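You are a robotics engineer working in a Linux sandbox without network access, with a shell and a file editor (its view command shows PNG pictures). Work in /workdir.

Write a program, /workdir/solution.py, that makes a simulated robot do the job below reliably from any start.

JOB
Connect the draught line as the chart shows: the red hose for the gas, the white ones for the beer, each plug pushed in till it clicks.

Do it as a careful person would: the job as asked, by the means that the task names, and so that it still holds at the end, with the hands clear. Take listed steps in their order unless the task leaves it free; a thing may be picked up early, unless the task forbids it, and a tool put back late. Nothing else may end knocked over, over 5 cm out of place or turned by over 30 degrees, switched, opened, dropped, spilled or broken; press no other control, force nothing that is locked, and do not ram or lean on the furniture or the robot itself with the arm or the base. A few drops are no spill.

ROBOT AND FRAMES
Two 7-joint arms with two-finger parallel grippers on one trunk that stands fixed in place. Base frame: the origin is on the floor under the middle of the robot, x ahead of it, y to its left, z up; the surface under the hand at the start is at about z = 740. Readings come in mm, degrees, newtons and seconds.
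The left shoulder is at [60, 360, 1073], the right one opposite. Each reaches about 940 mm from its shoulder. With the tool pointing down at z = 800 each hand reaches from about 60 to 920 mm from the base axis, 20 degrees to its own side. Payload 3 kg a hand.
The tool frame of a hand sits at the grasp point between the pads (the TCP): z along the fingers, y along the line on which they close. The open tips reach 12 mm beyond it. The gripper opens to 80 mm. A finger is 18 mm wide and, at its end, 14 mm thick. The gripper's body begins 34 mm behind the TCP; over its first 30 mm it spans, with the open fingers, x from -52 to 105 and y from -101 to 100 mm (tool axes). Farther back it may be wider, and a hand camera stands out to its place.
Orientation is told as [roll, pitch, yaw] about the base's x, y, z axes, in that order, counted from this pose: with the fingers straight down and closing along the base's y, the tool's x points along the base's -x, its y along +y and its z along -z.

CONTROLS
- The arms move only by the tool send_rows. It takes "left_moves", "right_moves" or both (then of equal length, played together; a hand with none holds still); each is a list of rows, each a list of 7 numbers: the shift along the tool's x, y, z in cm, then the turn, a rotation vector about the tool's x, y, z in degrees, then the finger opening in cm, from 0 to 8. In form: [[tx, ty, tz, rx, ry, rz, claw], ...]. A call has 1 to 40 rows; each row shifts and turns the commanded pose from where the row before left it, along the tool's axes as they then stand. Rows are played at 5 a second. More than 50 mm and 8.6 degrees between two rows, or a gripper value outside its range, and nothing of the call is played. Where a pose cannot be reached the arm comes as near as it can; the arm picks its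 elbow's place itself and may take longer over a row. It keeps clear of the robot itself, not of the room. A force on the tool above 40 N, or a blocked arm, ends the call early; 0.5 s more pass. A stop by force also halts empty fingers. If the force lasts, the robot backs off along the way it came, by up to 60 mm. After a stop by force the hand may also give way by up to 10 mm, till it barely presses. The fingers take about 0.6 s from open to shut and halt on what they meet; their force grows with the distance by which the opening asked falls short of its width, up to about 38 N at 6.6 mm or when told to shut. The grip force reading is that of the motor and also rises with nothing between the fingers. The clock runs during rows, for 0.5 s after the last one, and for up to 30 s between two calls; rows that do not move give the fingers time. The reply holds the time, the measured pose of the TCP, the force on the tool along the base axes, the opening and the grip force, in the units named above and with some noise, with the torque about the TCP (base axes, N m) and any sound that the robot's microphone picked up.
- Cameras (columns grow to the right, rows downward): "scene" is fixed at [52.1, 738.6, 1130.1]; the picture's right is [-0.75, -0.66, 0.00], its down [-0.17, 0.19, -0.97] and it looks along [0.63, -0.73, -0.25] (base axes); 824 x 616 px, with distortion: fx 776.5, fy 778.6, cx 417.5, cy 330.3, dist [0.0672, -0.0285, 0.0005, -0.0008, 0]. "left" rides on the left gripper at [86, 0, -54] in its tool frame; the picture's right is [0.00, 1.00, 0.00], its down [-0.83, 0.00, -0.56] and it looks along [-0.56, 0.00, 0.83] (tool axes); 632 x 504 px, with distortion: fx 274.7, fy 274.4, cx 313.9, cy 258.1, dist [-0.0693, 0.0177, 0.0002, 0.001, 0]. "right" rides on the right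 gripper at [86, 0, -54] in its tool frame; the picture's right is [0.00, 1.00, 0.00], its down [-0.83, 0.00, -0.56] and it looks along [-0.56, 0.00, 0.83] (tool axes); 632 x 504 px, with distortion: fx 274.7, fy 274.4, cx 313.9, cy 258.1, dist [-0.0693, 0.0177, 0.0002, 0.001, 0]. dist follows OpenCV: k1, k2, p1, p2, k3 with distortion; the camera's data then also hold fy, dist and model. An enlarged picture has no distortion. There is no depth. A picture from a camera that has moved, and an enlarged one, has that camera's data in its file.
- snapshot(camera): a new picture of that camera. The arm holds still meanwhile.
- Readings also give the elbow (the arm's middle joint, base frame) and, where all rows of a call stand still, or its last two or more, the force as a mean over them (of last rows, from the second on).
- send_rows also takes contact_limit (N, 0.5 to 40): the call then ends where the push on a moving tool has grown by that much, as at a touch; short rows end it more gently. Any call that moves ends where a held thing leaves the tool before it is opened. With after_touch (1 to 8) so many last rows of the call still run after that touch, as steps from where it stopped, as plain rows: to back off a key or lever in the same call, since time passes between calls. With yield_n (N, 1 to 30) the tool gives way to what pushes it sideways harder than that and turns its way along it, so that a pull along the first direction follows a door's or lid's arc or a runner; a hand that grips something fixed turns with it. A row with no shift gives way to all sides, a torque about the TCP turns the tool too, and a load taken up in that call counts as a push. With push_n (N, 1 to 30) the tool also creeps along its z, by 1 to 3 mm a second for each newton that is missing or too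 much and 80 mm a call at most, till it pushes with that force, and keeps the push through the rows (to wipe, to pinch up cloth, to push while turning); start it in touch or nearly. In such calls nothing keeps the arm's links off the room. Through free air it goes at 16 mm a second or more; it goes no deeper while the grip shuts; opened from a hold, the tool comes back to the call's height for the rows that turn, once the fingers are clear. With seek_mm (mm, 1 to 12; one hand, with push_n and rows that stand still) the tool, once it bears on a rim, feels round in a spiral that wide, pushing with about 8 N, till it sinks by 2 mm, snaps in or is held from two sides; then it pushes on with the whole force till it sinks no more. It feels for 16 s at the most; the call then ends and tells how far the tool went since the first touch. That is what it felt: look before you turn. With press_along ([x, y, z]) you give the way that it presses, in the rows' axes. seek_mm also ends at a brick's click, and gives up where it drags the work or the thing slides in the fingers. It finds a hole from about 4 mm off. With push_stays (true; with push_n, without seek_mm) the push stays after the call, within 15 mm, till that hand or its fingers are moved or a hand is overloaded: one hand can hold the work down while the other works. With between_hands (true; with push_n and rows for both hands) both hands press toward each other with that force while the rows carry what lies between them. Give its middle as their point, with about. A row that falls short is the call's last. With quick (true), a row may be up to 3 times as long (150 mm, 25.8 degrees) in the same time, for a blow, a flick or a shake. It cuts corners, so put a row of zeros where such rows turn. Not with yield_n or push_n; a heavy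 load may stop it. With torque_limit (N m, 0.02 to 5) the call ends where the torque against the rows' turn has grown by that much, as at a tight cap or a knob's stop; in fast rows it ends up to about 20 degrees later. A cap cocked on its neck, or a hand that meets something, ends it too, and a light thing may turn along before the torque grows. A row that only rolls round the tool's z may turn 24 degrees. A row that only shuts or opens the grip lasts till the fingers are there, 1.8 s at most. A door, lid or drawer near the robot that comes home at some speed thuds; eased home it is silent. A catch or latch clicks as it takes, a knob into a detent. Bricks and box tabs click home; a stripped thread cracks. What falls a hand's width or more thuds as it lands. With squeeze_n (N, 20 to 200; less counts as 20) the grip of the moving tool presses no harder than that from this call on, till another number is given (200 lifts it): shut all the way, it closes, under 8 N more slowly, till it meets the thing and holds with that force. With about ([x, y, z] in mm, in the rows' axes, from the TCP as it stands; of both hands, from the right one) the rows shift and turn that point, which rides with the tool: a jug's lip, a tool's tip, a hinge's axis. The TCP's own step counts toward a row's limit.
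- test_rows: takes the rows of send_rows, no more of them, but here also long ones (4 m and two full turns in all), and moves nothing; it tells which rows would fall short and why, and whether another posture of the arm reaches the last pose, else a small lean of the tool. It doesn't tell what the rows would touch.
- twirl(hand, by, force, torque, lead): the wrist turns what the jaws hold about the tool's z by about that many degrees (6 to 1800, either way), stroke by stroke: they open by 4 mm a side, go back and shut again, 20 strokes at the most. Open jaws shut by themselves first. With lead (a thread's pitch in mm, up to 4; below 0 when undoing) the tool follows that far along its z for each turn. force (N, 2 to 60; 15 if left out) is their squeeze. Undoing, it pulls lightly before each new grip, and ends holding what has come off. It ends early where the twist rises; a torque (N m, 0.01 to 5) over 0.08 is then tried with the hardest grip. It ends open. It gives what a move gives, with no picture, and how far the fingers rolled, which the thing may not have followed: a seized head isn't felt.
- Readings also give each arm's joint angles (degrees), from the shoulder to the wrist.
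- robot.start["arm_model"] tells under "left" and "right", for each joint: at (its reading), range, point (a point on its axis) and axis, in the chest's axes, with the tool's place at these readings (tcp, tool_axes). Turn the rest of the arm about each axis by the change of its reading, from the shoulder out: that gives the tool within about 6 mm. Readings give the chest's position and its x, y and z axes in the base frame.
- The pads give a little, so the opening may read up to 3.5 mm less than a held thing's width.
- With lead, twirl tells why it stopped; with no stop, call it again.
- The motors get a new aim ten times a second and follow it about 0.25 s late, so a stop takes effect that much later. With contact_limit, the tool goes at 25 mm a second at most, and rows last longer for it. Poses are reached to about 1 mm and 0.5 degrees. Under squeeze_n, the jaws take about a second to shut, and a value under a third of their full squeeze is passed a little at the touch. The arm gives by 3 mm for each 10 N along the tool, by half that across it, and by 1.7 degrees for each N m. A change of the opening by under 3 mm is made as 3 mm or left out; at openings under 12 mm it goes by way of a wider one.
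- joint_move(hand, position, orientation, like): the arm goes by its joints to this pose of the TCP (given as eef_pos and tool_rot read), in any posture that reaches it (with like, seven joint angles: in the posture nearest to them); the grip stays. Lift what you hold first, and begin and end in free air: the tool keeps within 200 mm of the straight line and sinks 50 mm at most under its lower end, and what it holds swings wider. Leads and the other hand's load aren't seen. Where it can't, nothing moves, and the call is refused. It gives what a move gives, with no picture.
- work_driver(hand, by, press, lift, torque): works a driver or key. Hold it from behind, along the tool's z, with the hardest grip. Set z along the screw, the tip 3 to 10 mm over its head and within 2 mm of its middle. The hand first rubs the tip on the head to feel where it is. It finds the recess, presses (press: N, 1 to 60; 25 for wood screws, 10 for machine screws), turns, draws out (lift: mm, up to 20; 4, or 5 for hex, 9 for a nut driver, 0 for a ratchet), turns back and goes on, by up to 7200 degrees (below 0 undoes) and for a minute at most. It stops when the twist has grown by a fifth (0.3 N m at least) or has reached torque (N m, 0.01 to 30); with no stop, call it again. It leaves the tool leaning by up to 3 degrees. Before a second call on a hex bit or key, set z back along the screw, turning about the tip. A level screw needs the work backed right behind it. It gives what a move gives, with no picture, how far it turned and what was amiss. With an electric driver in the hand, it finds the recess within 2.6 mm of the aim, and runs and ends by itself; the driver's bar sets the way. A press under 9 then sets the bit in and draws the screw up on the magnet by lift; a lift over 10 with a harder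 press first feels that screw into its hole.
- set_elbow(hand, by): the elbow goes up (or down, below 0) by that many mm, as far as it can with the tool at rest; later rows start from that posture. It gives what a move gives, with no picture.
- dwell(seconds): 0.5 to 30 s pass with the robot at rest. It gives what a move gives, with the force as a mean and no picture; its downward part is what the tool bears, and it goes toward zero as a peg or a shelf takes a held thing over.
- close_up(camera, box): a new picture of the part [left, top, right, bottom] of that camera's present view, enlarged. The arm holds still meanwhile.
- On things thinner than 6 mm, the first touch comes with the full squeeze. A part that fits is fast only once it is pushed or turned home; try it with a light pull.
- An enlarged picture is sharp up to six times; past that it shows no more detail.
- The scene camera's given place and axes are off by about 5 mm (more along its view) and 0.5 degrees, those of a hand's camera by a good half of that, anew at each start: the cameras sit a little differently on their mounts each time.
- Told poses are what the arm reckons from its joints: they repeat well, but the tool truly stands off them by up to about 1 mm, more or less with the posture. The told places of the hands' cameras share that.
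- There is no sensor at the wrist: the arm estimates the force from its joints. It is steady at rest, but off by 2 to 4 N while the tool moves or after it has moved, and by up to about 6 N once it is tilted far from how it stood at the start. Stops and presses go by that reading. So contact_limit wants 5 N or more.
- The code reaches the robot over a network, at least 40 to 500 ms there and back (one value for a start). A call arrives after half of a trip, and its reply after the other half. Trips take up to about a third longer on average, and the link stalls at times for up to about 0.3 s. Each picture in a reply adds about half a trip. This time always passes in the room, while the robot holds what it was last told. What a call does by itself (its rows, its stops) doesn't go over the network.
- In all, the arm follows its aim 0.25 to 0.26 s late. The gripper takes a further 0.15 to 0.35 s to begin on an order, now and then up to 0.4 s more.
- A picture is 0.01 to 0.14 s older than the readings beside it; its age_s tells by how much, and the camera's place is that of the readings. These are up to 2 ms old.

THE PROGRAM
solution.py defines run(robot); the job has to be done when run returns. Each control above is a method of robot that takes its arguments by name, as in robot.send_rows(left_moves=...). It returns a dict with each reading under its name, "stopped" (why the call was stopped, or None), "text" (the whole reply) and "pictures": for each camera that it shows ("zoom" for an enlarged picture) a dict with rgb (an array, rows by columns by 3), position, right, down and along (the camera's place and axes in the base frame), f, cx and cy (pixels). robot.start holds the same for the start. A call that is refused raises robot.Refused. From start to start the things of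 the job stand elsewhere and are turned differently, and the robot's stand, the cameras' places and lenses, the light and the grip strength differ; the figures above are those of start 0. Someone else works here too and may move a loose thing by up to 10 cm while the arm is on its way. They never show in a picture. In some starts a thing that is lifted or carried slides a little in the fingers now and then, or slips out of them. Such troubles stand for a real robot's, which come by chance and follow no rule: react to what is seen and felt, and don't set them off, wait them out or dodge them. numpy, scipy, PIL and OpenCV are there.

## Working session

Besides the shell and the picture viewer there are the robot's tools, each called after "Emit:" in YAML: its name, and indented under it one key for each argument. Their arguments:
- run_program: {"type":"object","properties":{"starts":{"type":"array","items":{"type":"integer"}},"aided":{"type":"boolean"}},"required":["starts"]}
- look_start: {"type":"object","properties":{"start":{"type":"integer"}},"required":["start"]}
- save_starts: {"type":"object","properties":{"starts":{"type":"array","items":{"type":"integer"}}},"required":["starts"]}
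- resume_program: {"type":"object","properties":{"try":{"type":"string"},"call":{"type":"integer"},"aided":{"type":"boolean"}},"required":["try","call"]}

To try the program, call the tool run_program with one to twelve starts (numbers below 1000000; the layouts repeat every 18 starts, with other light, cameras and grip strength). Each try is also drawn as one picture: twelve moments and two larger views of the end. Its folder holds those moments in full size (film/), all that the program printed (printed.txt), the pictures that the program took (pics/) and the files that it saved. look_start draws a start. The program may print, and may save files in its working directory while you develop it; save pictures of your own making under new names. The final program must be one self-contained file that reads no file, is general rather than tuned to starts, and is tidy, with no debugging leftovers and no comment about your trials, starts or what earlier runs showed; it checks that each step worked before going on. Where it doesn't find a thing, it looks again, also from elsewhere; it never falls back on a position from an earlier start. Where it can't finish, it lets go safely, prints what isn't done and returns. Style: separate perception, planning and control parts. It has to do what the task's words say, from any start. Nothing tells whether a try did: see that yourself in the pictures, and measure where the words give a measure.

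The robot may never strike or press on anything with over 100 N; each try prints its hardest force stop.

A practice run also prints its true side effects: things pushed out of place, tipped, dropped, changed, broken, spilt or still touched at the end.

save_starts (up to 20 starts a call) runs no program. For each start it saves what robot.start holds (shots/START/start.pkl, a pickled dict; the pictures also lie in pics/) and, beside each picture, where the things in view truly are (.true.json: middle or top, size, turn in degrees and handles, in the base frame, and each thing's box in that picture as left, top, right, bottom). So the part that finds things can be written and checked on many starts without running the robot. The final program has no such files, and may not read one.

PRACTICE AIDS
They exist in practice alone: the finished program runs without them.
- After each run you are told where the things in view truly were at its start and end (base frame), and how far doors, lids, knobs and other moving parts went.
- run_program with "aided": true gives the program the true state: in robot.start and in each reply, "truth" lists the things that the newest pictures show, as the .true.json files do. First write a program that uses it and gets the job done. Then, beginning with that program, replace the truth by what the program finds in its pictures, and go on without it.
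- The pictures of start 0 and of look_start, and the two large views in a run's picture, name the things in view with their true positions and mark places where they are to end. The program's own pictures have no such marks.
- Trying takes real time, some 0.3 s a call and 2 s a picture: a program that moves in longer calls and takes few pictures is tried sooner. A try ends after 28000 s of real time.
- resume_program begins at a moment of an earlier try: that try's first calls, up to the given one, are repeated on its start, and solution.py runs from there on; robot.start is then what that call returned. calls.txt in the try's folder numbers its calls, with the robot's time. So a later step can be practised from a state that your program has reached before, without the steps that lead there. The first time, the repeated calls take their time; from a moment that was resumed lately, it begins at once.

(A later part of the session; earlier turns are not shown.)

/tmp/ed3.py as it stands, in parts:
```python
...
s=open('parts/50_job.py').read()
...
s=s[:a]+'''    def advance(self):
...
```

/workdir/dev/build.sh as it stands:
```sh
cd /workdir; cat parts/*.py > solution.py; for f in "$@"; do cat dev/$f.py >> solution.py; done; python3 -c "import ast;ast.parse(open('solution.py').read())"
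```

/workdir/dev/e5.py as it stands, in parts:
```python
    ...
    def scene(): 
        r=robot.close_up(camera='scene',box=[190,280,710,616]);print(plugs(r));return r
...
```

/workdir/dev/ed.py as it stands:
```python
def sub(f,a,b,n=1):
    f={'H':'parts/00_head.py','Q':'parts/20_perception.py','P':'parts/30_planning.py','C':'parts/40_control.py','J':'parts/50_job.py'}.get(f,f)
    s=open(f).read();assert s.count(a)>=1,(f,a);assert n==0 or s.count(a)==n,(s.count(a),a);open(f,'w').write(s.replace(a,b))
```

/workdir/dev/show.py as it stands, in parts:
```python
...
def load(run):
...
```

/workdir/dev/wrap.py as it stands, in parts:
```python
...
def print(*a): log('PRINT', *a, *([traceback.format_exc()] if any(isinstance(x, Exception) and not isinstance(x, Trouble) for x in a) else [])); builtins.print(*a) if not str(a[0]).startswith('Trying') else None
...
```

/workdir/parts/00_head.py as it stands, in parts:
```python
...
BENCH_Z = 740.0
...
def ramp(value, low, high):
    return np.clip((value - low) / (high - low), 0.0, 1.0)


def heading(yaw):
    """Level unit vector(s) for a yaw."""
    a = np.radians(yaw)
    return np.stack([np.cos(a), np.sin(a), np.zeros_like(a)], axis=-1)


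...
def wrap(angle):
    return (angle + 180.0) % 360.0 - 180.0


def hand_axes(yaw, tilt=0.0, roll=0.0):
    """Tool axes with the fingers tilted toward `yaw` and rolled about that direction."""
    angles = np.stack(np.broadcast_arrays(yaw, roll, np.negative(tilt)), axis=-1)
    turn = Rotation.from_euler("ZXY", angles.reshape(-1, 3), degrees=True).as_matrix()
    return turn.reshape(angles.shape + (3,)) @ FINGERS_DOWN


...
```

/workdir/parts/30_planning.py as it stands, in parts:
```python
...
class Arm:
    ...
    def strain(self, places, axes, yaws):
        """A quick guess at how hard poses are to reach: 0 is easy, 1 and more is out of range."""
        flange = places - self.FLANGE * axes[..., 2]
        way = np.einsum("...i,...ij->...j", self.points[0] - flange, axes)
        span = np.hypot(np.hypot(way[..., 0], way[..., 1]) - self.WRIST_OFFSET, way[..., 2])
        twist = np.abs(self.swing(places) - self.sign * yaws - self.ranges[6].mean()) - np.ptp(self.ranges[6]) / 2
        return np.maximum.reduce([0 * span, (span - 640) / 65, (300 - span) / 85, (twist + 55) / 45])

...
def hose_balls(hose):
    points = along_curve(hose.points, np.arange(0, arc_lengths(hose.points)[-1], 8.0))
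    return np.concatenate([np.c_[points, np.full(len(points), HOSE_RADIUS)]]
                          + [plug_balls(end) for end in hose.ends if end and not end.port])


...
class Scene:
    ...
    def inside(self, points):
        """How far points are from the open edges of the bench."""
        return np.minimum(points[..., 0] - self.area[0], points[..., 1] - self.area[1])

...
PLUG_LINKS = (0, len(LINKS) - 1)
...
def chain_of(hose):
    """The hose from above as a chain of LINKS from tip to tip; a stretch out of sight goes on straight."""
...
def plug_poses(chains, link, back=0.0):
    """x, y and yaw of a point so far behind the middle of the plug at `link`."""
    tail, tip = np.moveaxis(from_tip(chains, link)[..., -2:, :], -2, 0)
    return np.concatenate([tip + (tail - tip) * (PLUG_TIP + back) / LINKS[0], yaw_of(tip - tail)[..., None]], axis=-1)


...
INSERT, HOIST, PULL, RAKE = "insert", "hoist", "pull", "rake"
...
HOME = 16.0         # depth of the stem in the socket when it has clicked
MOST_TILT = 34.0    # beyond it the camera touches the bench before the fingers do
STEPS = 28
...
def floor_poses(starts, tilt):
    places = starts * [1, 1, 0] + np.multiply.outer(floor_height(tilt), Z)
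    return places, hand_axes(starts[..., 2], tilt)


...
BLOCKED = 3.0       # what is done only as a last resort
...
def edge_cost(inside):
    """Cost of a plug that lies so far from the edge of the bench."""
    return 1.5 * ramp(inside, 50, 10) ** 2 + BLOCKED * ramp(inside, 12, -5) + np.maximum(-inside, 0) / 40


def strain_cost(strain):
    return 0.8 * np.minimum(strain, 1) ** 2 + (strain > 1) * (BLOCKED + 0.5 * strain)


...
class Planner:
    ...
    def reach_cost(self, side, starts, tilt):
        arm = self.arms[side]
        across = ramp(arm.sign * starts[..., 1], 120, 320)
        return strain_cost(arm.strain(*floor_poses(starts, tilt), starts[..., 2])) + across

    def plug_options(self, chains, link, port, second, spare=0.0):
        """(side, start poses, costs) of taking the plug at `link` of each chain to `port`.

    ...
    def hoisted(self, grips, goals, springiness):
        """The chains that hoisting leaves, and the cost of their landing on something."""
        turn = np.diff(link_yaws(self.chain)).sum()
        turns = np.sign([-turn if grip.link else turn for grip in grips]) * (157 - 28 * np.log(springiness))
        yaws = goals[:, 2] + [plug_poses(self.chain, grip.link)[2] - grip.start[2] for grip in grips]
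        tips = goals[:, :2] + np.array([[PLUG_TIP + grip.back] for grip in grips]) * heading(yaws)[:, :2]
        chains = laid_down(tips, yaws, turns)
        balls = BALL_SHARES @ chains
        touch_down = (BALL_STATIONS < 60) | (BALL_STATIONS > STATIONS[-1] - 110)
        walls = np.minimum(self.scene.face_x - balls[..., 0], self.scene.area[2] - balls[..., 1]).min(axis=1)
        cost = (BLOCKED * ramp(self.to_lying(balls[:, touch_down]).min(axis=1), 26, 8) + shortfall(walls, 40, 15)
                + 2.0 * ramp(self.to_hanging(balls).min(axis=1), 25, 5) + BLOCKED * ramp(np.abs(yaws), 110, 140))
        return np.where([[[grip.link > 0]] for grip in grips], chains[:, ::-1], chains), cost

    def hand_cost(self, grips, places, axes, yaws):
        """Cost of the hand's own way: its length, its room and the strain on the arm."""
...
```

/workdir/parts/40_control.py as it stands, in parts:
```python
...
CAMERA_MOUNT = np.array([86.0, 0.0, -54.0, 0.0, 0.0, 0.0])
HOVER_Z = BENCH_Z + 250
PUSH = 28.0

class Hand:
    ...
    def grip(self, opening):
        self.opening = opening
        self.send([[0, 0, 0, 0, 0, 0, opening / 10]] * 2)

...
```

View /workdir/view/m.png

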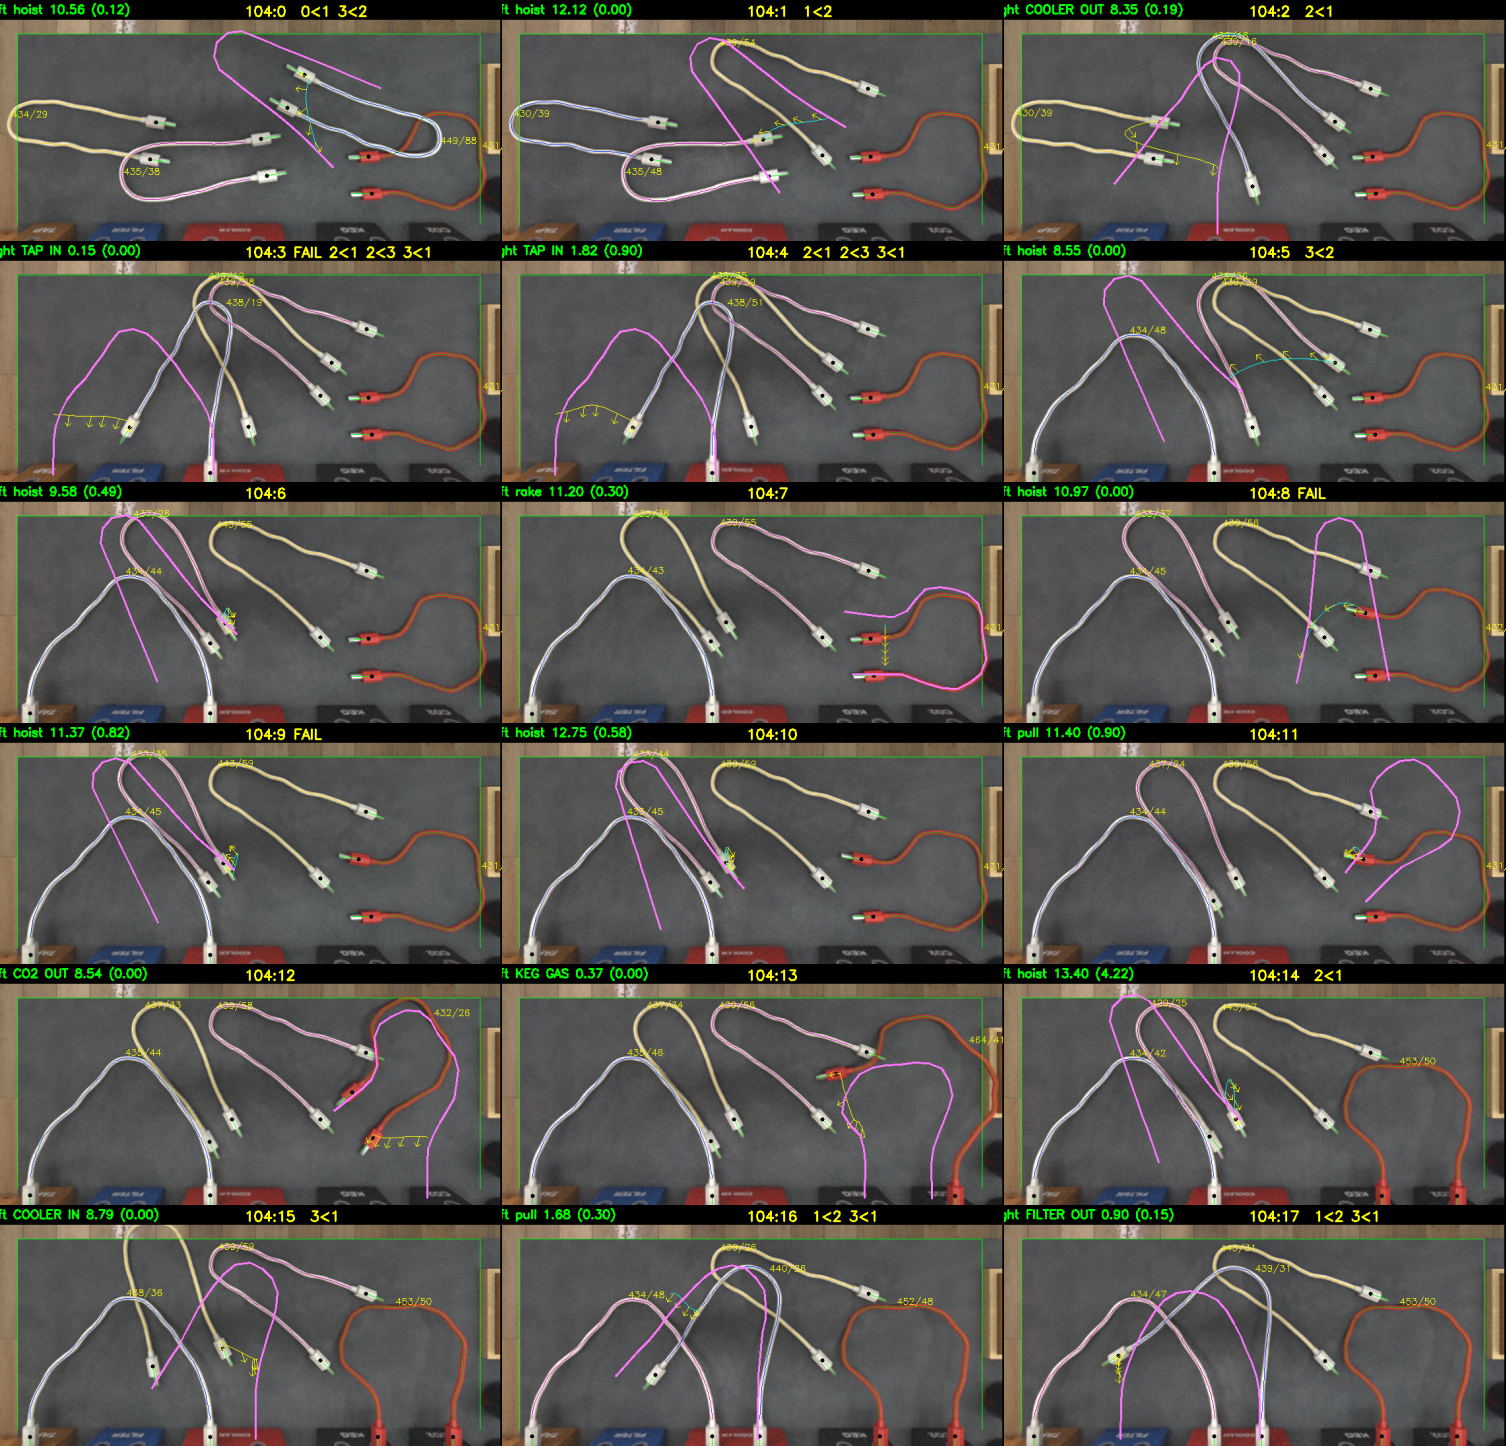

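```bash
cd /workdir && export OMP_NUM_THREADS=1 && cat > dev/t31.py <<'E'
__name__='x';exec(open('/workdir/dev/show.py').read())
import glob
R=[]
for run in sorted(glob.glob('runs/04[3-9]_*')+glob.glob('runs/033_*')+glob.glob('runs/029_*')+glob.glob('runs/02[678]_*')):
    try: st,O=load(run)
    except Exception: continue
    for k,o in enumerate(O[:-1]):
        m=o['move']
        if m and m.grip.kind==HOIST and o['ok']:
            g=m.grip;ch=m.outcome;held=plug_poses(ch,g.link);free=plug_poses(ch,PLUG_LINKS[g.link==0])
            best=None
            for h in O[k+1]['scene'].hoses:
                if h.colour==m.hose.colour and all(h.ends) and not h.ports:
                    for a,b in(h.ends,h.ends[::-1]):
                        d=np.linalg.norm(a.centre[:2]-held[:2])
                        if best is None or d<best[0]: best=(d,a,b)
            if best is None or best[0]>45: continue
            d,a,b=best
            seg=np.linspace(held[:2],free[:2],20)[3:]
            oth=[hose_balls(h) for h in o['scene'].hoses if h is not m.hose];oth=np.concatenate(oth)
            dist,idx=cKDTree(oth[:,:2]).query(seg);z=oth[idx[dist.argmin()],2]
            R.append((dist.min(),z,np.linalg.norm(b.centre[:2]-free[:2]),np.linalg.norm(free[:2]-held[:2]),np.linalg.norm(a.centre-b.centre),g.tilt,run[5:],k))
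for r in sorted(R)[:32]: print('gap %.0f z %.0f err %.0f want %.0f got %.0f tilt %.0f'%r[:6],*r[6:])
A=np.array([r[:6] for r in R]);f=A[:,0]>15;print(len(A),f.sum(),np.percentile(A[f,2],[25,50,75,90]),np.percentile(A[f,4],[10,25,50,75,90]))
E
python3 dev/t31.py
```

```text
gap 0 z 748 err 31 want 128 got 158 tilt 0 043_start104 1
gap 1 z 774 err 94 want 128 got 37 tilt 25 029_start86 12
gap 1 z 780 err 90 want 128 got 42 tilt 0 043_start105 14
gap 1 z 777 err 216 want 128 got 129 tilt 25 027_start60 10
gap 2 z 748 err 79 want 128 got 196 tilt 25 033_start98 3
gap 2 z 775 err 96 want 128 got 38 tilt 0 043_start105 7
gap 2 z 762 err 32 want 128 got 162 tilt 25 033_start95 8
gap 2 z 751 err 211 want 128 got 164 tilt 0 033_start99 15
gap 2 z 748 err 245 want 128 got 131 tilt 0 043_start105 21
gap 2 z 777 err 92 want 128 got 39 tilt 0 029_start86 6
gap 3 z 779 err 92 want 128 got 38 tilt 25 029_start86 8
gap 3 z 783 err 87 want 128 got 48 tilt 25 043_start104 10
gap 3 z 778 err 92 want 128 got 43 tilt 25 043_start105 8
gap 3 z 748 err 38 want 128 got 129 tilt 25 029_start82 3
gap 3 z 778 err 94 want 128 got 38 tilt 0 043_start105 6
gap 3 z 748 err 37 want 128 got 153 tilt 25 028_start900064 0
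gap 3 z 782 err 92 want 128 got 46 tilt 0 033_start98 8
gap 3 z 775 err 93 want 128 got 41 tilt 0 043_start105 13
gap 3 z 748 err 5 want 128 got 132 tilt 0 027_start71 3
gap 3 z 775 err 92 want 128 got 37 tilt 0 029_start86 7
gap 3 z 743 err 26 want 128 got 142 tilt 0 029_start86 2
gap 3 z 779 err 31 want 128 got 109 tilt 25 043_start104 14
gap 4 z 780 err 95 want 128 got 39 tilt 0 043_start105 5
gap 4 z 779 err 94 want 128 got 38 tilt 0 043_start104 5
gap 4 z 779 err 93 want 128 got 37 tilt 25 029_start86 13
gap 4 z 786 err 80 want 128 got 53 tilt 25 033_start99 9
gap 4 z 786 err 24 want 128 got 112 tilt 0 027_start60 18
gap 4 z 785 err 82 want 128 got 51 tilt 0 033_start101 5
gap 4 z 777 err 96 want 128 got 37 tilt 0 043_start104 6
gap 6 z 748 err 36 want 128 got 130 tilt 0 043_start107 3
gap 11 z 748 err 16 want 128 got 126 tilt 0 043_start107 5
gap 11 z 748 err 54 want 128 got 103 tilt 25 029_start86 9
126 93 [18.3 26.8 45.8 64.9] [ 76.5 100.3 121.3 138.4 154.1]
```

```bash
cd /workdir && export OMP_NUM_THREADS=1 && python3 - <<'E'
exec(open('/workdir/dev/ed.py').read())
sub('P','''                + 2.0 * ramp(self.to_hanging(balls).min(axis=1), 25, 5) + BLOCKED * ramp(np.abs(yaws), 110, 140))
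''','''                + 2.0 * ramp(self.to_hanging(balls).min(axis=1), 25, 5) + BLOCKED * ramp(np.abs(yaws), 110, 140))
        outward = np.linspace(balls[:, 3], balls[:, -4], 12)     # the free plug's way as the hose spreads
        cost += 2 * BLOCKED * ramp(self.to_hanging(outward).min(axis=0), 16, 7)
''')
sub('P','''        across = ramp(arm.sign * starts[..., 1], 120, 320)
        return strain_cost(arm.strain(*floor_poses(starts, tilt), starts[..., 2])) + across
''','''        across = ramp(arm.sign * starts[..., 1], 120, 320)
        above = arm.strain(starts * [1, 1, 0] + HOVER_Z * Z, hand_axes(starts[..., 2]), starts[..., 2])
        return (strain_cost(arm.strain(*floor_poses(starts, tilt), starts[..., 2])) + across
                + 2 * BLOCKED * ramp(above, 1.1, 1.3))
''')
sub('C','HOVER_Z = BENCH_Z + 250\n','')
sub('P','''MOST_TILT = 34.0 ''','''HOVER_Z = BENCH_Z + 250     # every move begins with the hand upright at this height
MOST_TILT = 34.0 ''')
E
grep -n -B8 -A3 "^HOVER_Z" parts/30_planning.py; sh dev/build.sh && python3 dev/plan.py 043_start104:5 043_start104:6 043_start104:14 043_start105:5 043_start105:6 043_start105:13 043_start105:18 029_start86:6 033_start98:8
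```

```text
251-# --- Moves ---
252-
253-INSERT, HOIST, PULL, RAKE = "insert", "hoist", "pull", "rake"
254-LIFT = {INSERT: 60.0, HOIST: 330.0, PULL: 25.0, RAKE: 0.0}
255-ARCH = 150.0        # a hose that is caught on another one or on an edge is hoisted so much higher
256-PLUG_OPENING, STEM_OPENING, HOSE_OPENING, RAKE_OPENINGS = 25.0, 15.0, 20.0, (15.0, 45.0, 80.0)
257-RUN_UP = 42.0       # straight stretch before the stem reaches the socket
258-HOME = 16.0         # depth of the stem in the socket when it has clicked
259:HOVER_Z = BENCH_Z + 250     # every move begins with the hand upright at this height
260-MOST_TILT = 34.0    # beyond it the camera touches the bench before the fingers do
261-STEPS = 28
262-
043_start104:5 beneath [[], [], [], [2]] strays 0 ('insert', 2, 25.0, 25.0, np.float64(9.2)) 6s
043_start104:6 beneath [[], [], [], []] strays 0 ('rake', 0, 0.0, 45.0, np.float64(11.2)) 7s
043_start104:14 beneath [[], [], [1], []] strays 0 ('insert', 2, 30.0, 25.0, np.float64(14.1)) 22s
043_start105:5 beneath [[3, 3], [], [], []] strays 0 ('hoist', 2, 25.0, 25.0, np.float64(10.6)) 5s
043_start105:6 beneath [[2, 2], [], [], []] strays 0 ('hoist', 3, 0.0, 25.0, np.float64(10.6)) 4s
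043_start105:13 beneath [[], [], [], [], []] strays 0 ('hoist', 3, 25.0, 25.0, np.float64(10.4)) 6s
043_start105:18 beneath [[], [2], [], [], []] strays 0 ('hoist', 3, 0.0, 25.0, np.float64(12.8)) 12s
029_start86:6 beneath [[], [], [3], []] strays 0 ('insert', 3, 25.0, 25.0, np.float64(9.8)) 6s
033_start98:8 beneath [[], [], [0, 0], []] strays 0 ('hoist', 3, 25.0, 25.0, np.float64(9.4)) 5s
```

View /workdir/view/m.png

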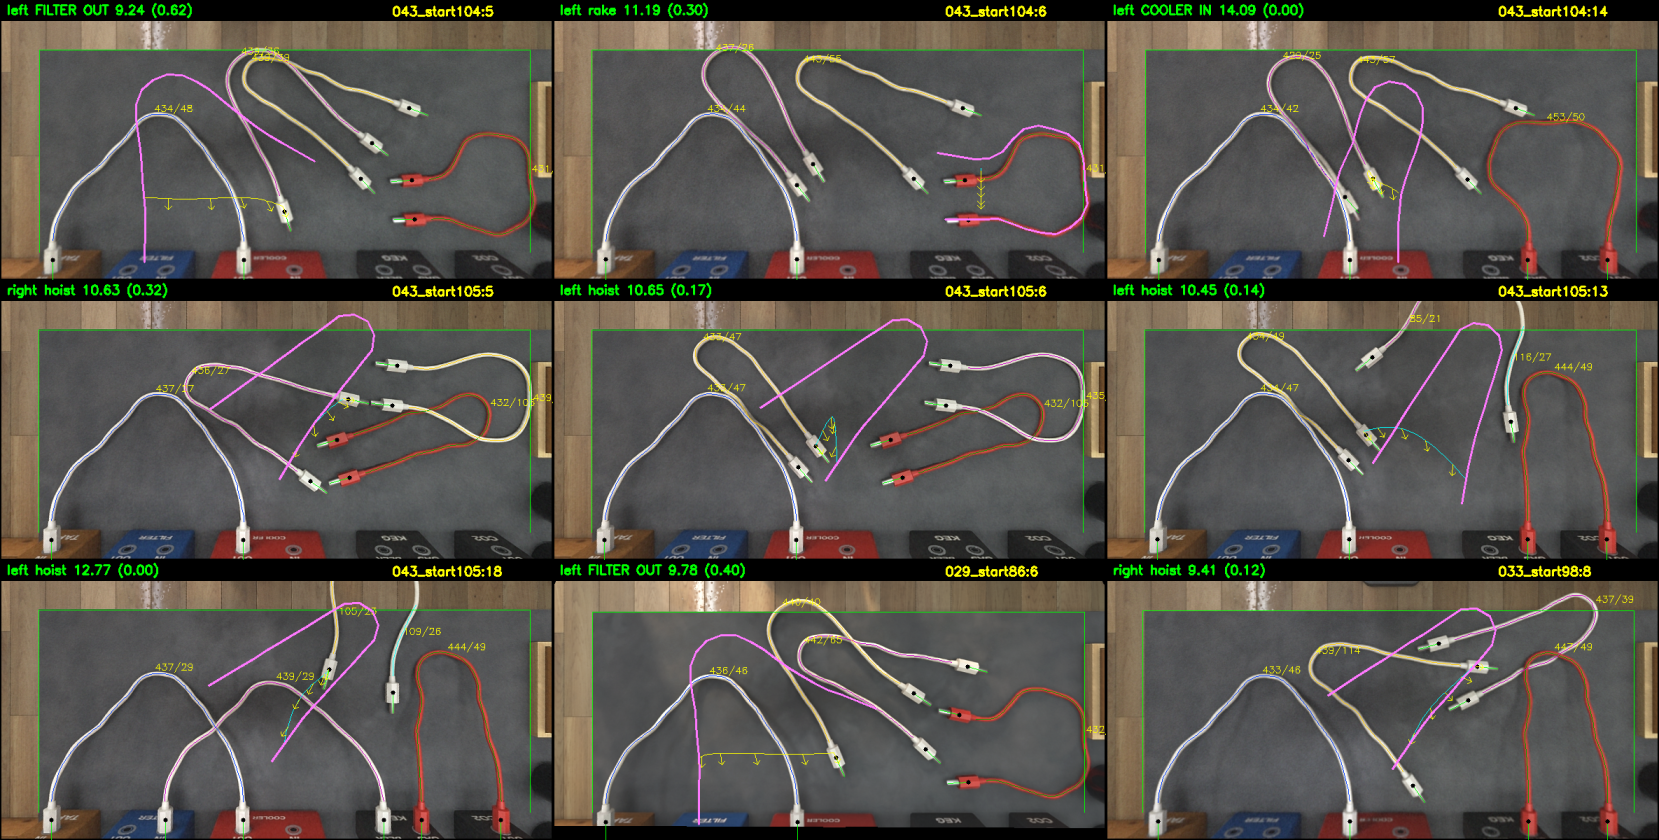

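```bash
cd /workdir && export OMP_NUM_THREADS=1 && cat > dev/t32.py <<'E'
__name__='x';exec(open('/workdir/dev/show.py').read())
import glob
R=[];E=[]
for run in sorted(glob.glob('runs/04[3-9]_*')+glob.glob('runs/033_*')+glob.glob('runs/029_*')+glob.glob('runs/02[678]_*')):
    try: st,O=load(run)
    except Exception: continue
    def worst(s):
        return min([s.inside(e.centre) for h in s.hoses for e in h.ends if e and not e.port]+[999]), sum(h.ends[1] is None for h in s.hoses), sum(bool(e) for h in s.hoses for e in h.ends)
    for k,o in enumerate(O[:-1]):
        m=o['move']
        if not m: continue
        a,b=worst(o['scene']),worst(O[k+1]['scene'])
        if (b[0]<25 and b[0]<a[0]-10) or b[1]>a[1] or b[2]<a[2]:
            P=min(o['scene'].inside(plug_poses(m.outcome,l)) for l in PLUG_LINKS)
            print(run[5:],k,m.grip.kind,o['ok'],'inside %.0f -> %.0f (predicted %.0f, chain %.0f)'%(a[0],b[0],P,o['scene'].inside(m.outcome).min()),'half',a[1],b[1],'plugs',a[2],b[2])
        if m.grip.kind==HOIST and o['ok'] and all(m.hose.ends):
            g=m.grip;ch=m.outcome;held=plug_poses(ch,g.link);free=plug_poses(ch,PLUG_LINKS[g.link==0]);best=None
            for h in O[k+1]['scene'].hoses:
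                if h.colour==m.hose.colour and all(h.ends) and not h.ports:
                    for a,b in(h.ends,h.ends[::-1]):
                        d=np.linalg.norm(a.centre[:2]-held[:2])
                        if best is None or d<best[0]: best=(d,a,b,h)
            if best and best[0]<45:
                d,a,b,h=best;u,v=heading(held[2])[:2],heading(held[2]+90)[:2];s=np.sign((free[:2]-held[:2])@v)
                mid=h.points[len(h.points)//2,:2]-held[:2];pm=ch[len(ch)//2]-held[:2];r=b.centre[:2]-held[:2];pf=free[:2]-held[:2]
                E.append((g.tilt,g.back,round(abs(wrap(g.start[2]-plug_poses(chain_of(m.hose),g.link)[2]))/180),r@u,s*r@v,mid@u,s*mid@v,pf@u,s*pf@v,pm@u,s*pm@v))
E=np.array(E);E=E[E[:,4]>60]
for key in sorted({tuple(e[:3]) for e in E}):
    S=E[(E[:,:3]==key).all(axis=1)];print(key,len(S),'free',S[:,3:5].mean(0),S[:,3:5].std(0),'mid',S[:,5:7].mean(0),S[:,5:7].std(0),'pred',S[:,7:].mean(0))
E
python3 dev/t32.py
```

```text
027_start60 17 hoist True inside 100 -> 75 (predicted 71, chain -15) half 0 2 plugs 8 8
027_start64 3 pull True inside 41 -> -21 (predicted 35, chain 17) half 0 0 plugs 8 8
027_start64 4 hoist True inside -21 -> 41 (predicted 141, chain 11) half 0 0 plugs 8 6
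027_start64 10 insert True inside 40 -> 100 (predicted 97, chain 26) half 0 0 plugs 6 4
027_start64 12 insert True inside 40 -> 21 (predicted 62, chain 41) half 0 0 plugs 6 6
027_start64 17 insert False inside -14 -> 999 (predicted 48, chain 25) half 1 0 plugs 7 6
027_start64 20 insert False inside -14 -> 999 (predicted 48, chain 24) half 1 0 plugs 7 6
027_start64 23 hoist False inside -13 -> 999 (predicted 61, chain -26) half 1 0 plugs 7 6
027_start64 25 pull False inside -47 -> 999 (predicted 28, chain -3) half 1 0 plugs 7 6
027_start64 28 insert False inside -14 -> 999 (predicted 59, chain 35) half 1 0 plugs 7 6
029_start73 1 insert True inside 74 -> 73 (predicted 55, chain 34) half 0 1 plugs 8 7
029_start82 8 pull True inside 27 -> 6 (predicted 35, chain -15) half 0 0 plugs 8 8
029_start82 14 pull True inside 34 -> 19 (predicted 31, chain 14) half 0 0 plugs 8 8
029_start83 3 pull True inside 50 -> 11 (predicted 29, chain 4) half 0 0 plugs 8 8
029_start83 11 insert True inside 37 -> 35 (predicted 151, chain 73) half 0 1 plugs 8 7
029_start87 0 hoist True inside 52 -> 2 (predicted 14, chain -8) half 0 0 plugs 8 8
033_start100 3 hoist True inside 41 -> 96 (predicted 114, chain -8) half 0 1 plugs 8 7
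033_start100 4 pull True inside 96 -> 42 (predicted 163, chain 4) half 1 2 plugs 7 8
033_start100 6 insert False inside 42 -> 61 (predicted 124, chain 43) half 0 1 plugs 8 7
033_start100 7 insert True inside 61 -> 60 (predicted 174, chain 37) half 1 0 plugs 7 6
033_start101 3 pull True inside 50 -> 10 (predicted 30, chain 1) half 0 0 plugs 8 8
033_start101 11 pull True inside 10 -> -18 (predicted -20, chain -31) half 0 0 plugs 8 8
033_start101 12 pull True inside -18 -> -48 (predicted 38, chain 1) half 0 2 plugs 8 8
033_start101 14 pull True inside -16 -> -30 (predicted 23, chain 15) half 0 2 plugs 8 8
033_start101 15 hoist True inside -30 -> 999 (predicted 65, chain -29) half 2 0 plugs 8 6
033_start101 20 pull False inside -36 -> 999 (predicted 48, chain 25) half 1 0 plugs 7 6
033_start97 9 pull True inside 86 -> 115 (predicted 184, chain 42) half 0 1 plugs 8 7
033_start99 13 insert True inside 84 -> 101 (predicted 200, chain 95) half 0 1 plugs 8 7
043_start105 9 hoist True inside 51 -> 37 (predicted 41, chain -18) half 0 2 plugs 8 8
043_start109 9 rake True inside 189 -> 20 (predicted 69, chain -23) half 0 0 plugs 8 8
043_start110 5 pull True inside 37 -> 37 (predicted 123, chain 109) half 0 1 plugs 8 7
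043_start111 0 hoist True inside 43 -> 22 (predicted 59, chain -11) half 0 0 plugs 8 8
(np.float64(0.0), np.float64(0.0), np.float64(0.0)) 60 free [-31.7 112.1] [34.1 21.5] mid [-217.5   -5.3] [19.  41.6] pred [ -32.1  124.2 -228.5    8.3]
(np.float64(0.0), np.float64(0.0), np.float64(1.0)) 17 free [-43.5 125.7] [25.2 26.2] mid [-222.3  -11.3] [ 4.8 21.7] pred [ -32.1  124.2 -228.5    8.3]
(np.float64(25.0), np.float64(6.0), np.float64(0.0)) 26 free [-37.4 119.9] [28.7 28.3] mid [-220.8    3.4] [12.2 37.7] pred [ -32.1  124.2 -228.5    8.3]
```

```bash
cd /workdir && export OMP_NUM_THREADS=1 && python3 - <<'E'
exec(open('/workdir/dev/ed.py').read())
sub('P','''        cost += 2 * BLOCKED * ramp(self.to_hanging(outward).min(axis=0), 16, 7)
''','''        cost += 2 * BLOCKED * ramp(self.to_hanging(outward).min(axis=0), 16, 7)
        cost += 0.3 * edge_cost(self.scene.inside(outward[-1]) - 30)    # where it stops is not sure
''')
E
sh dev/build.sh wrap; cp -r parts old/parts_v11
```

```text
(no output)
```

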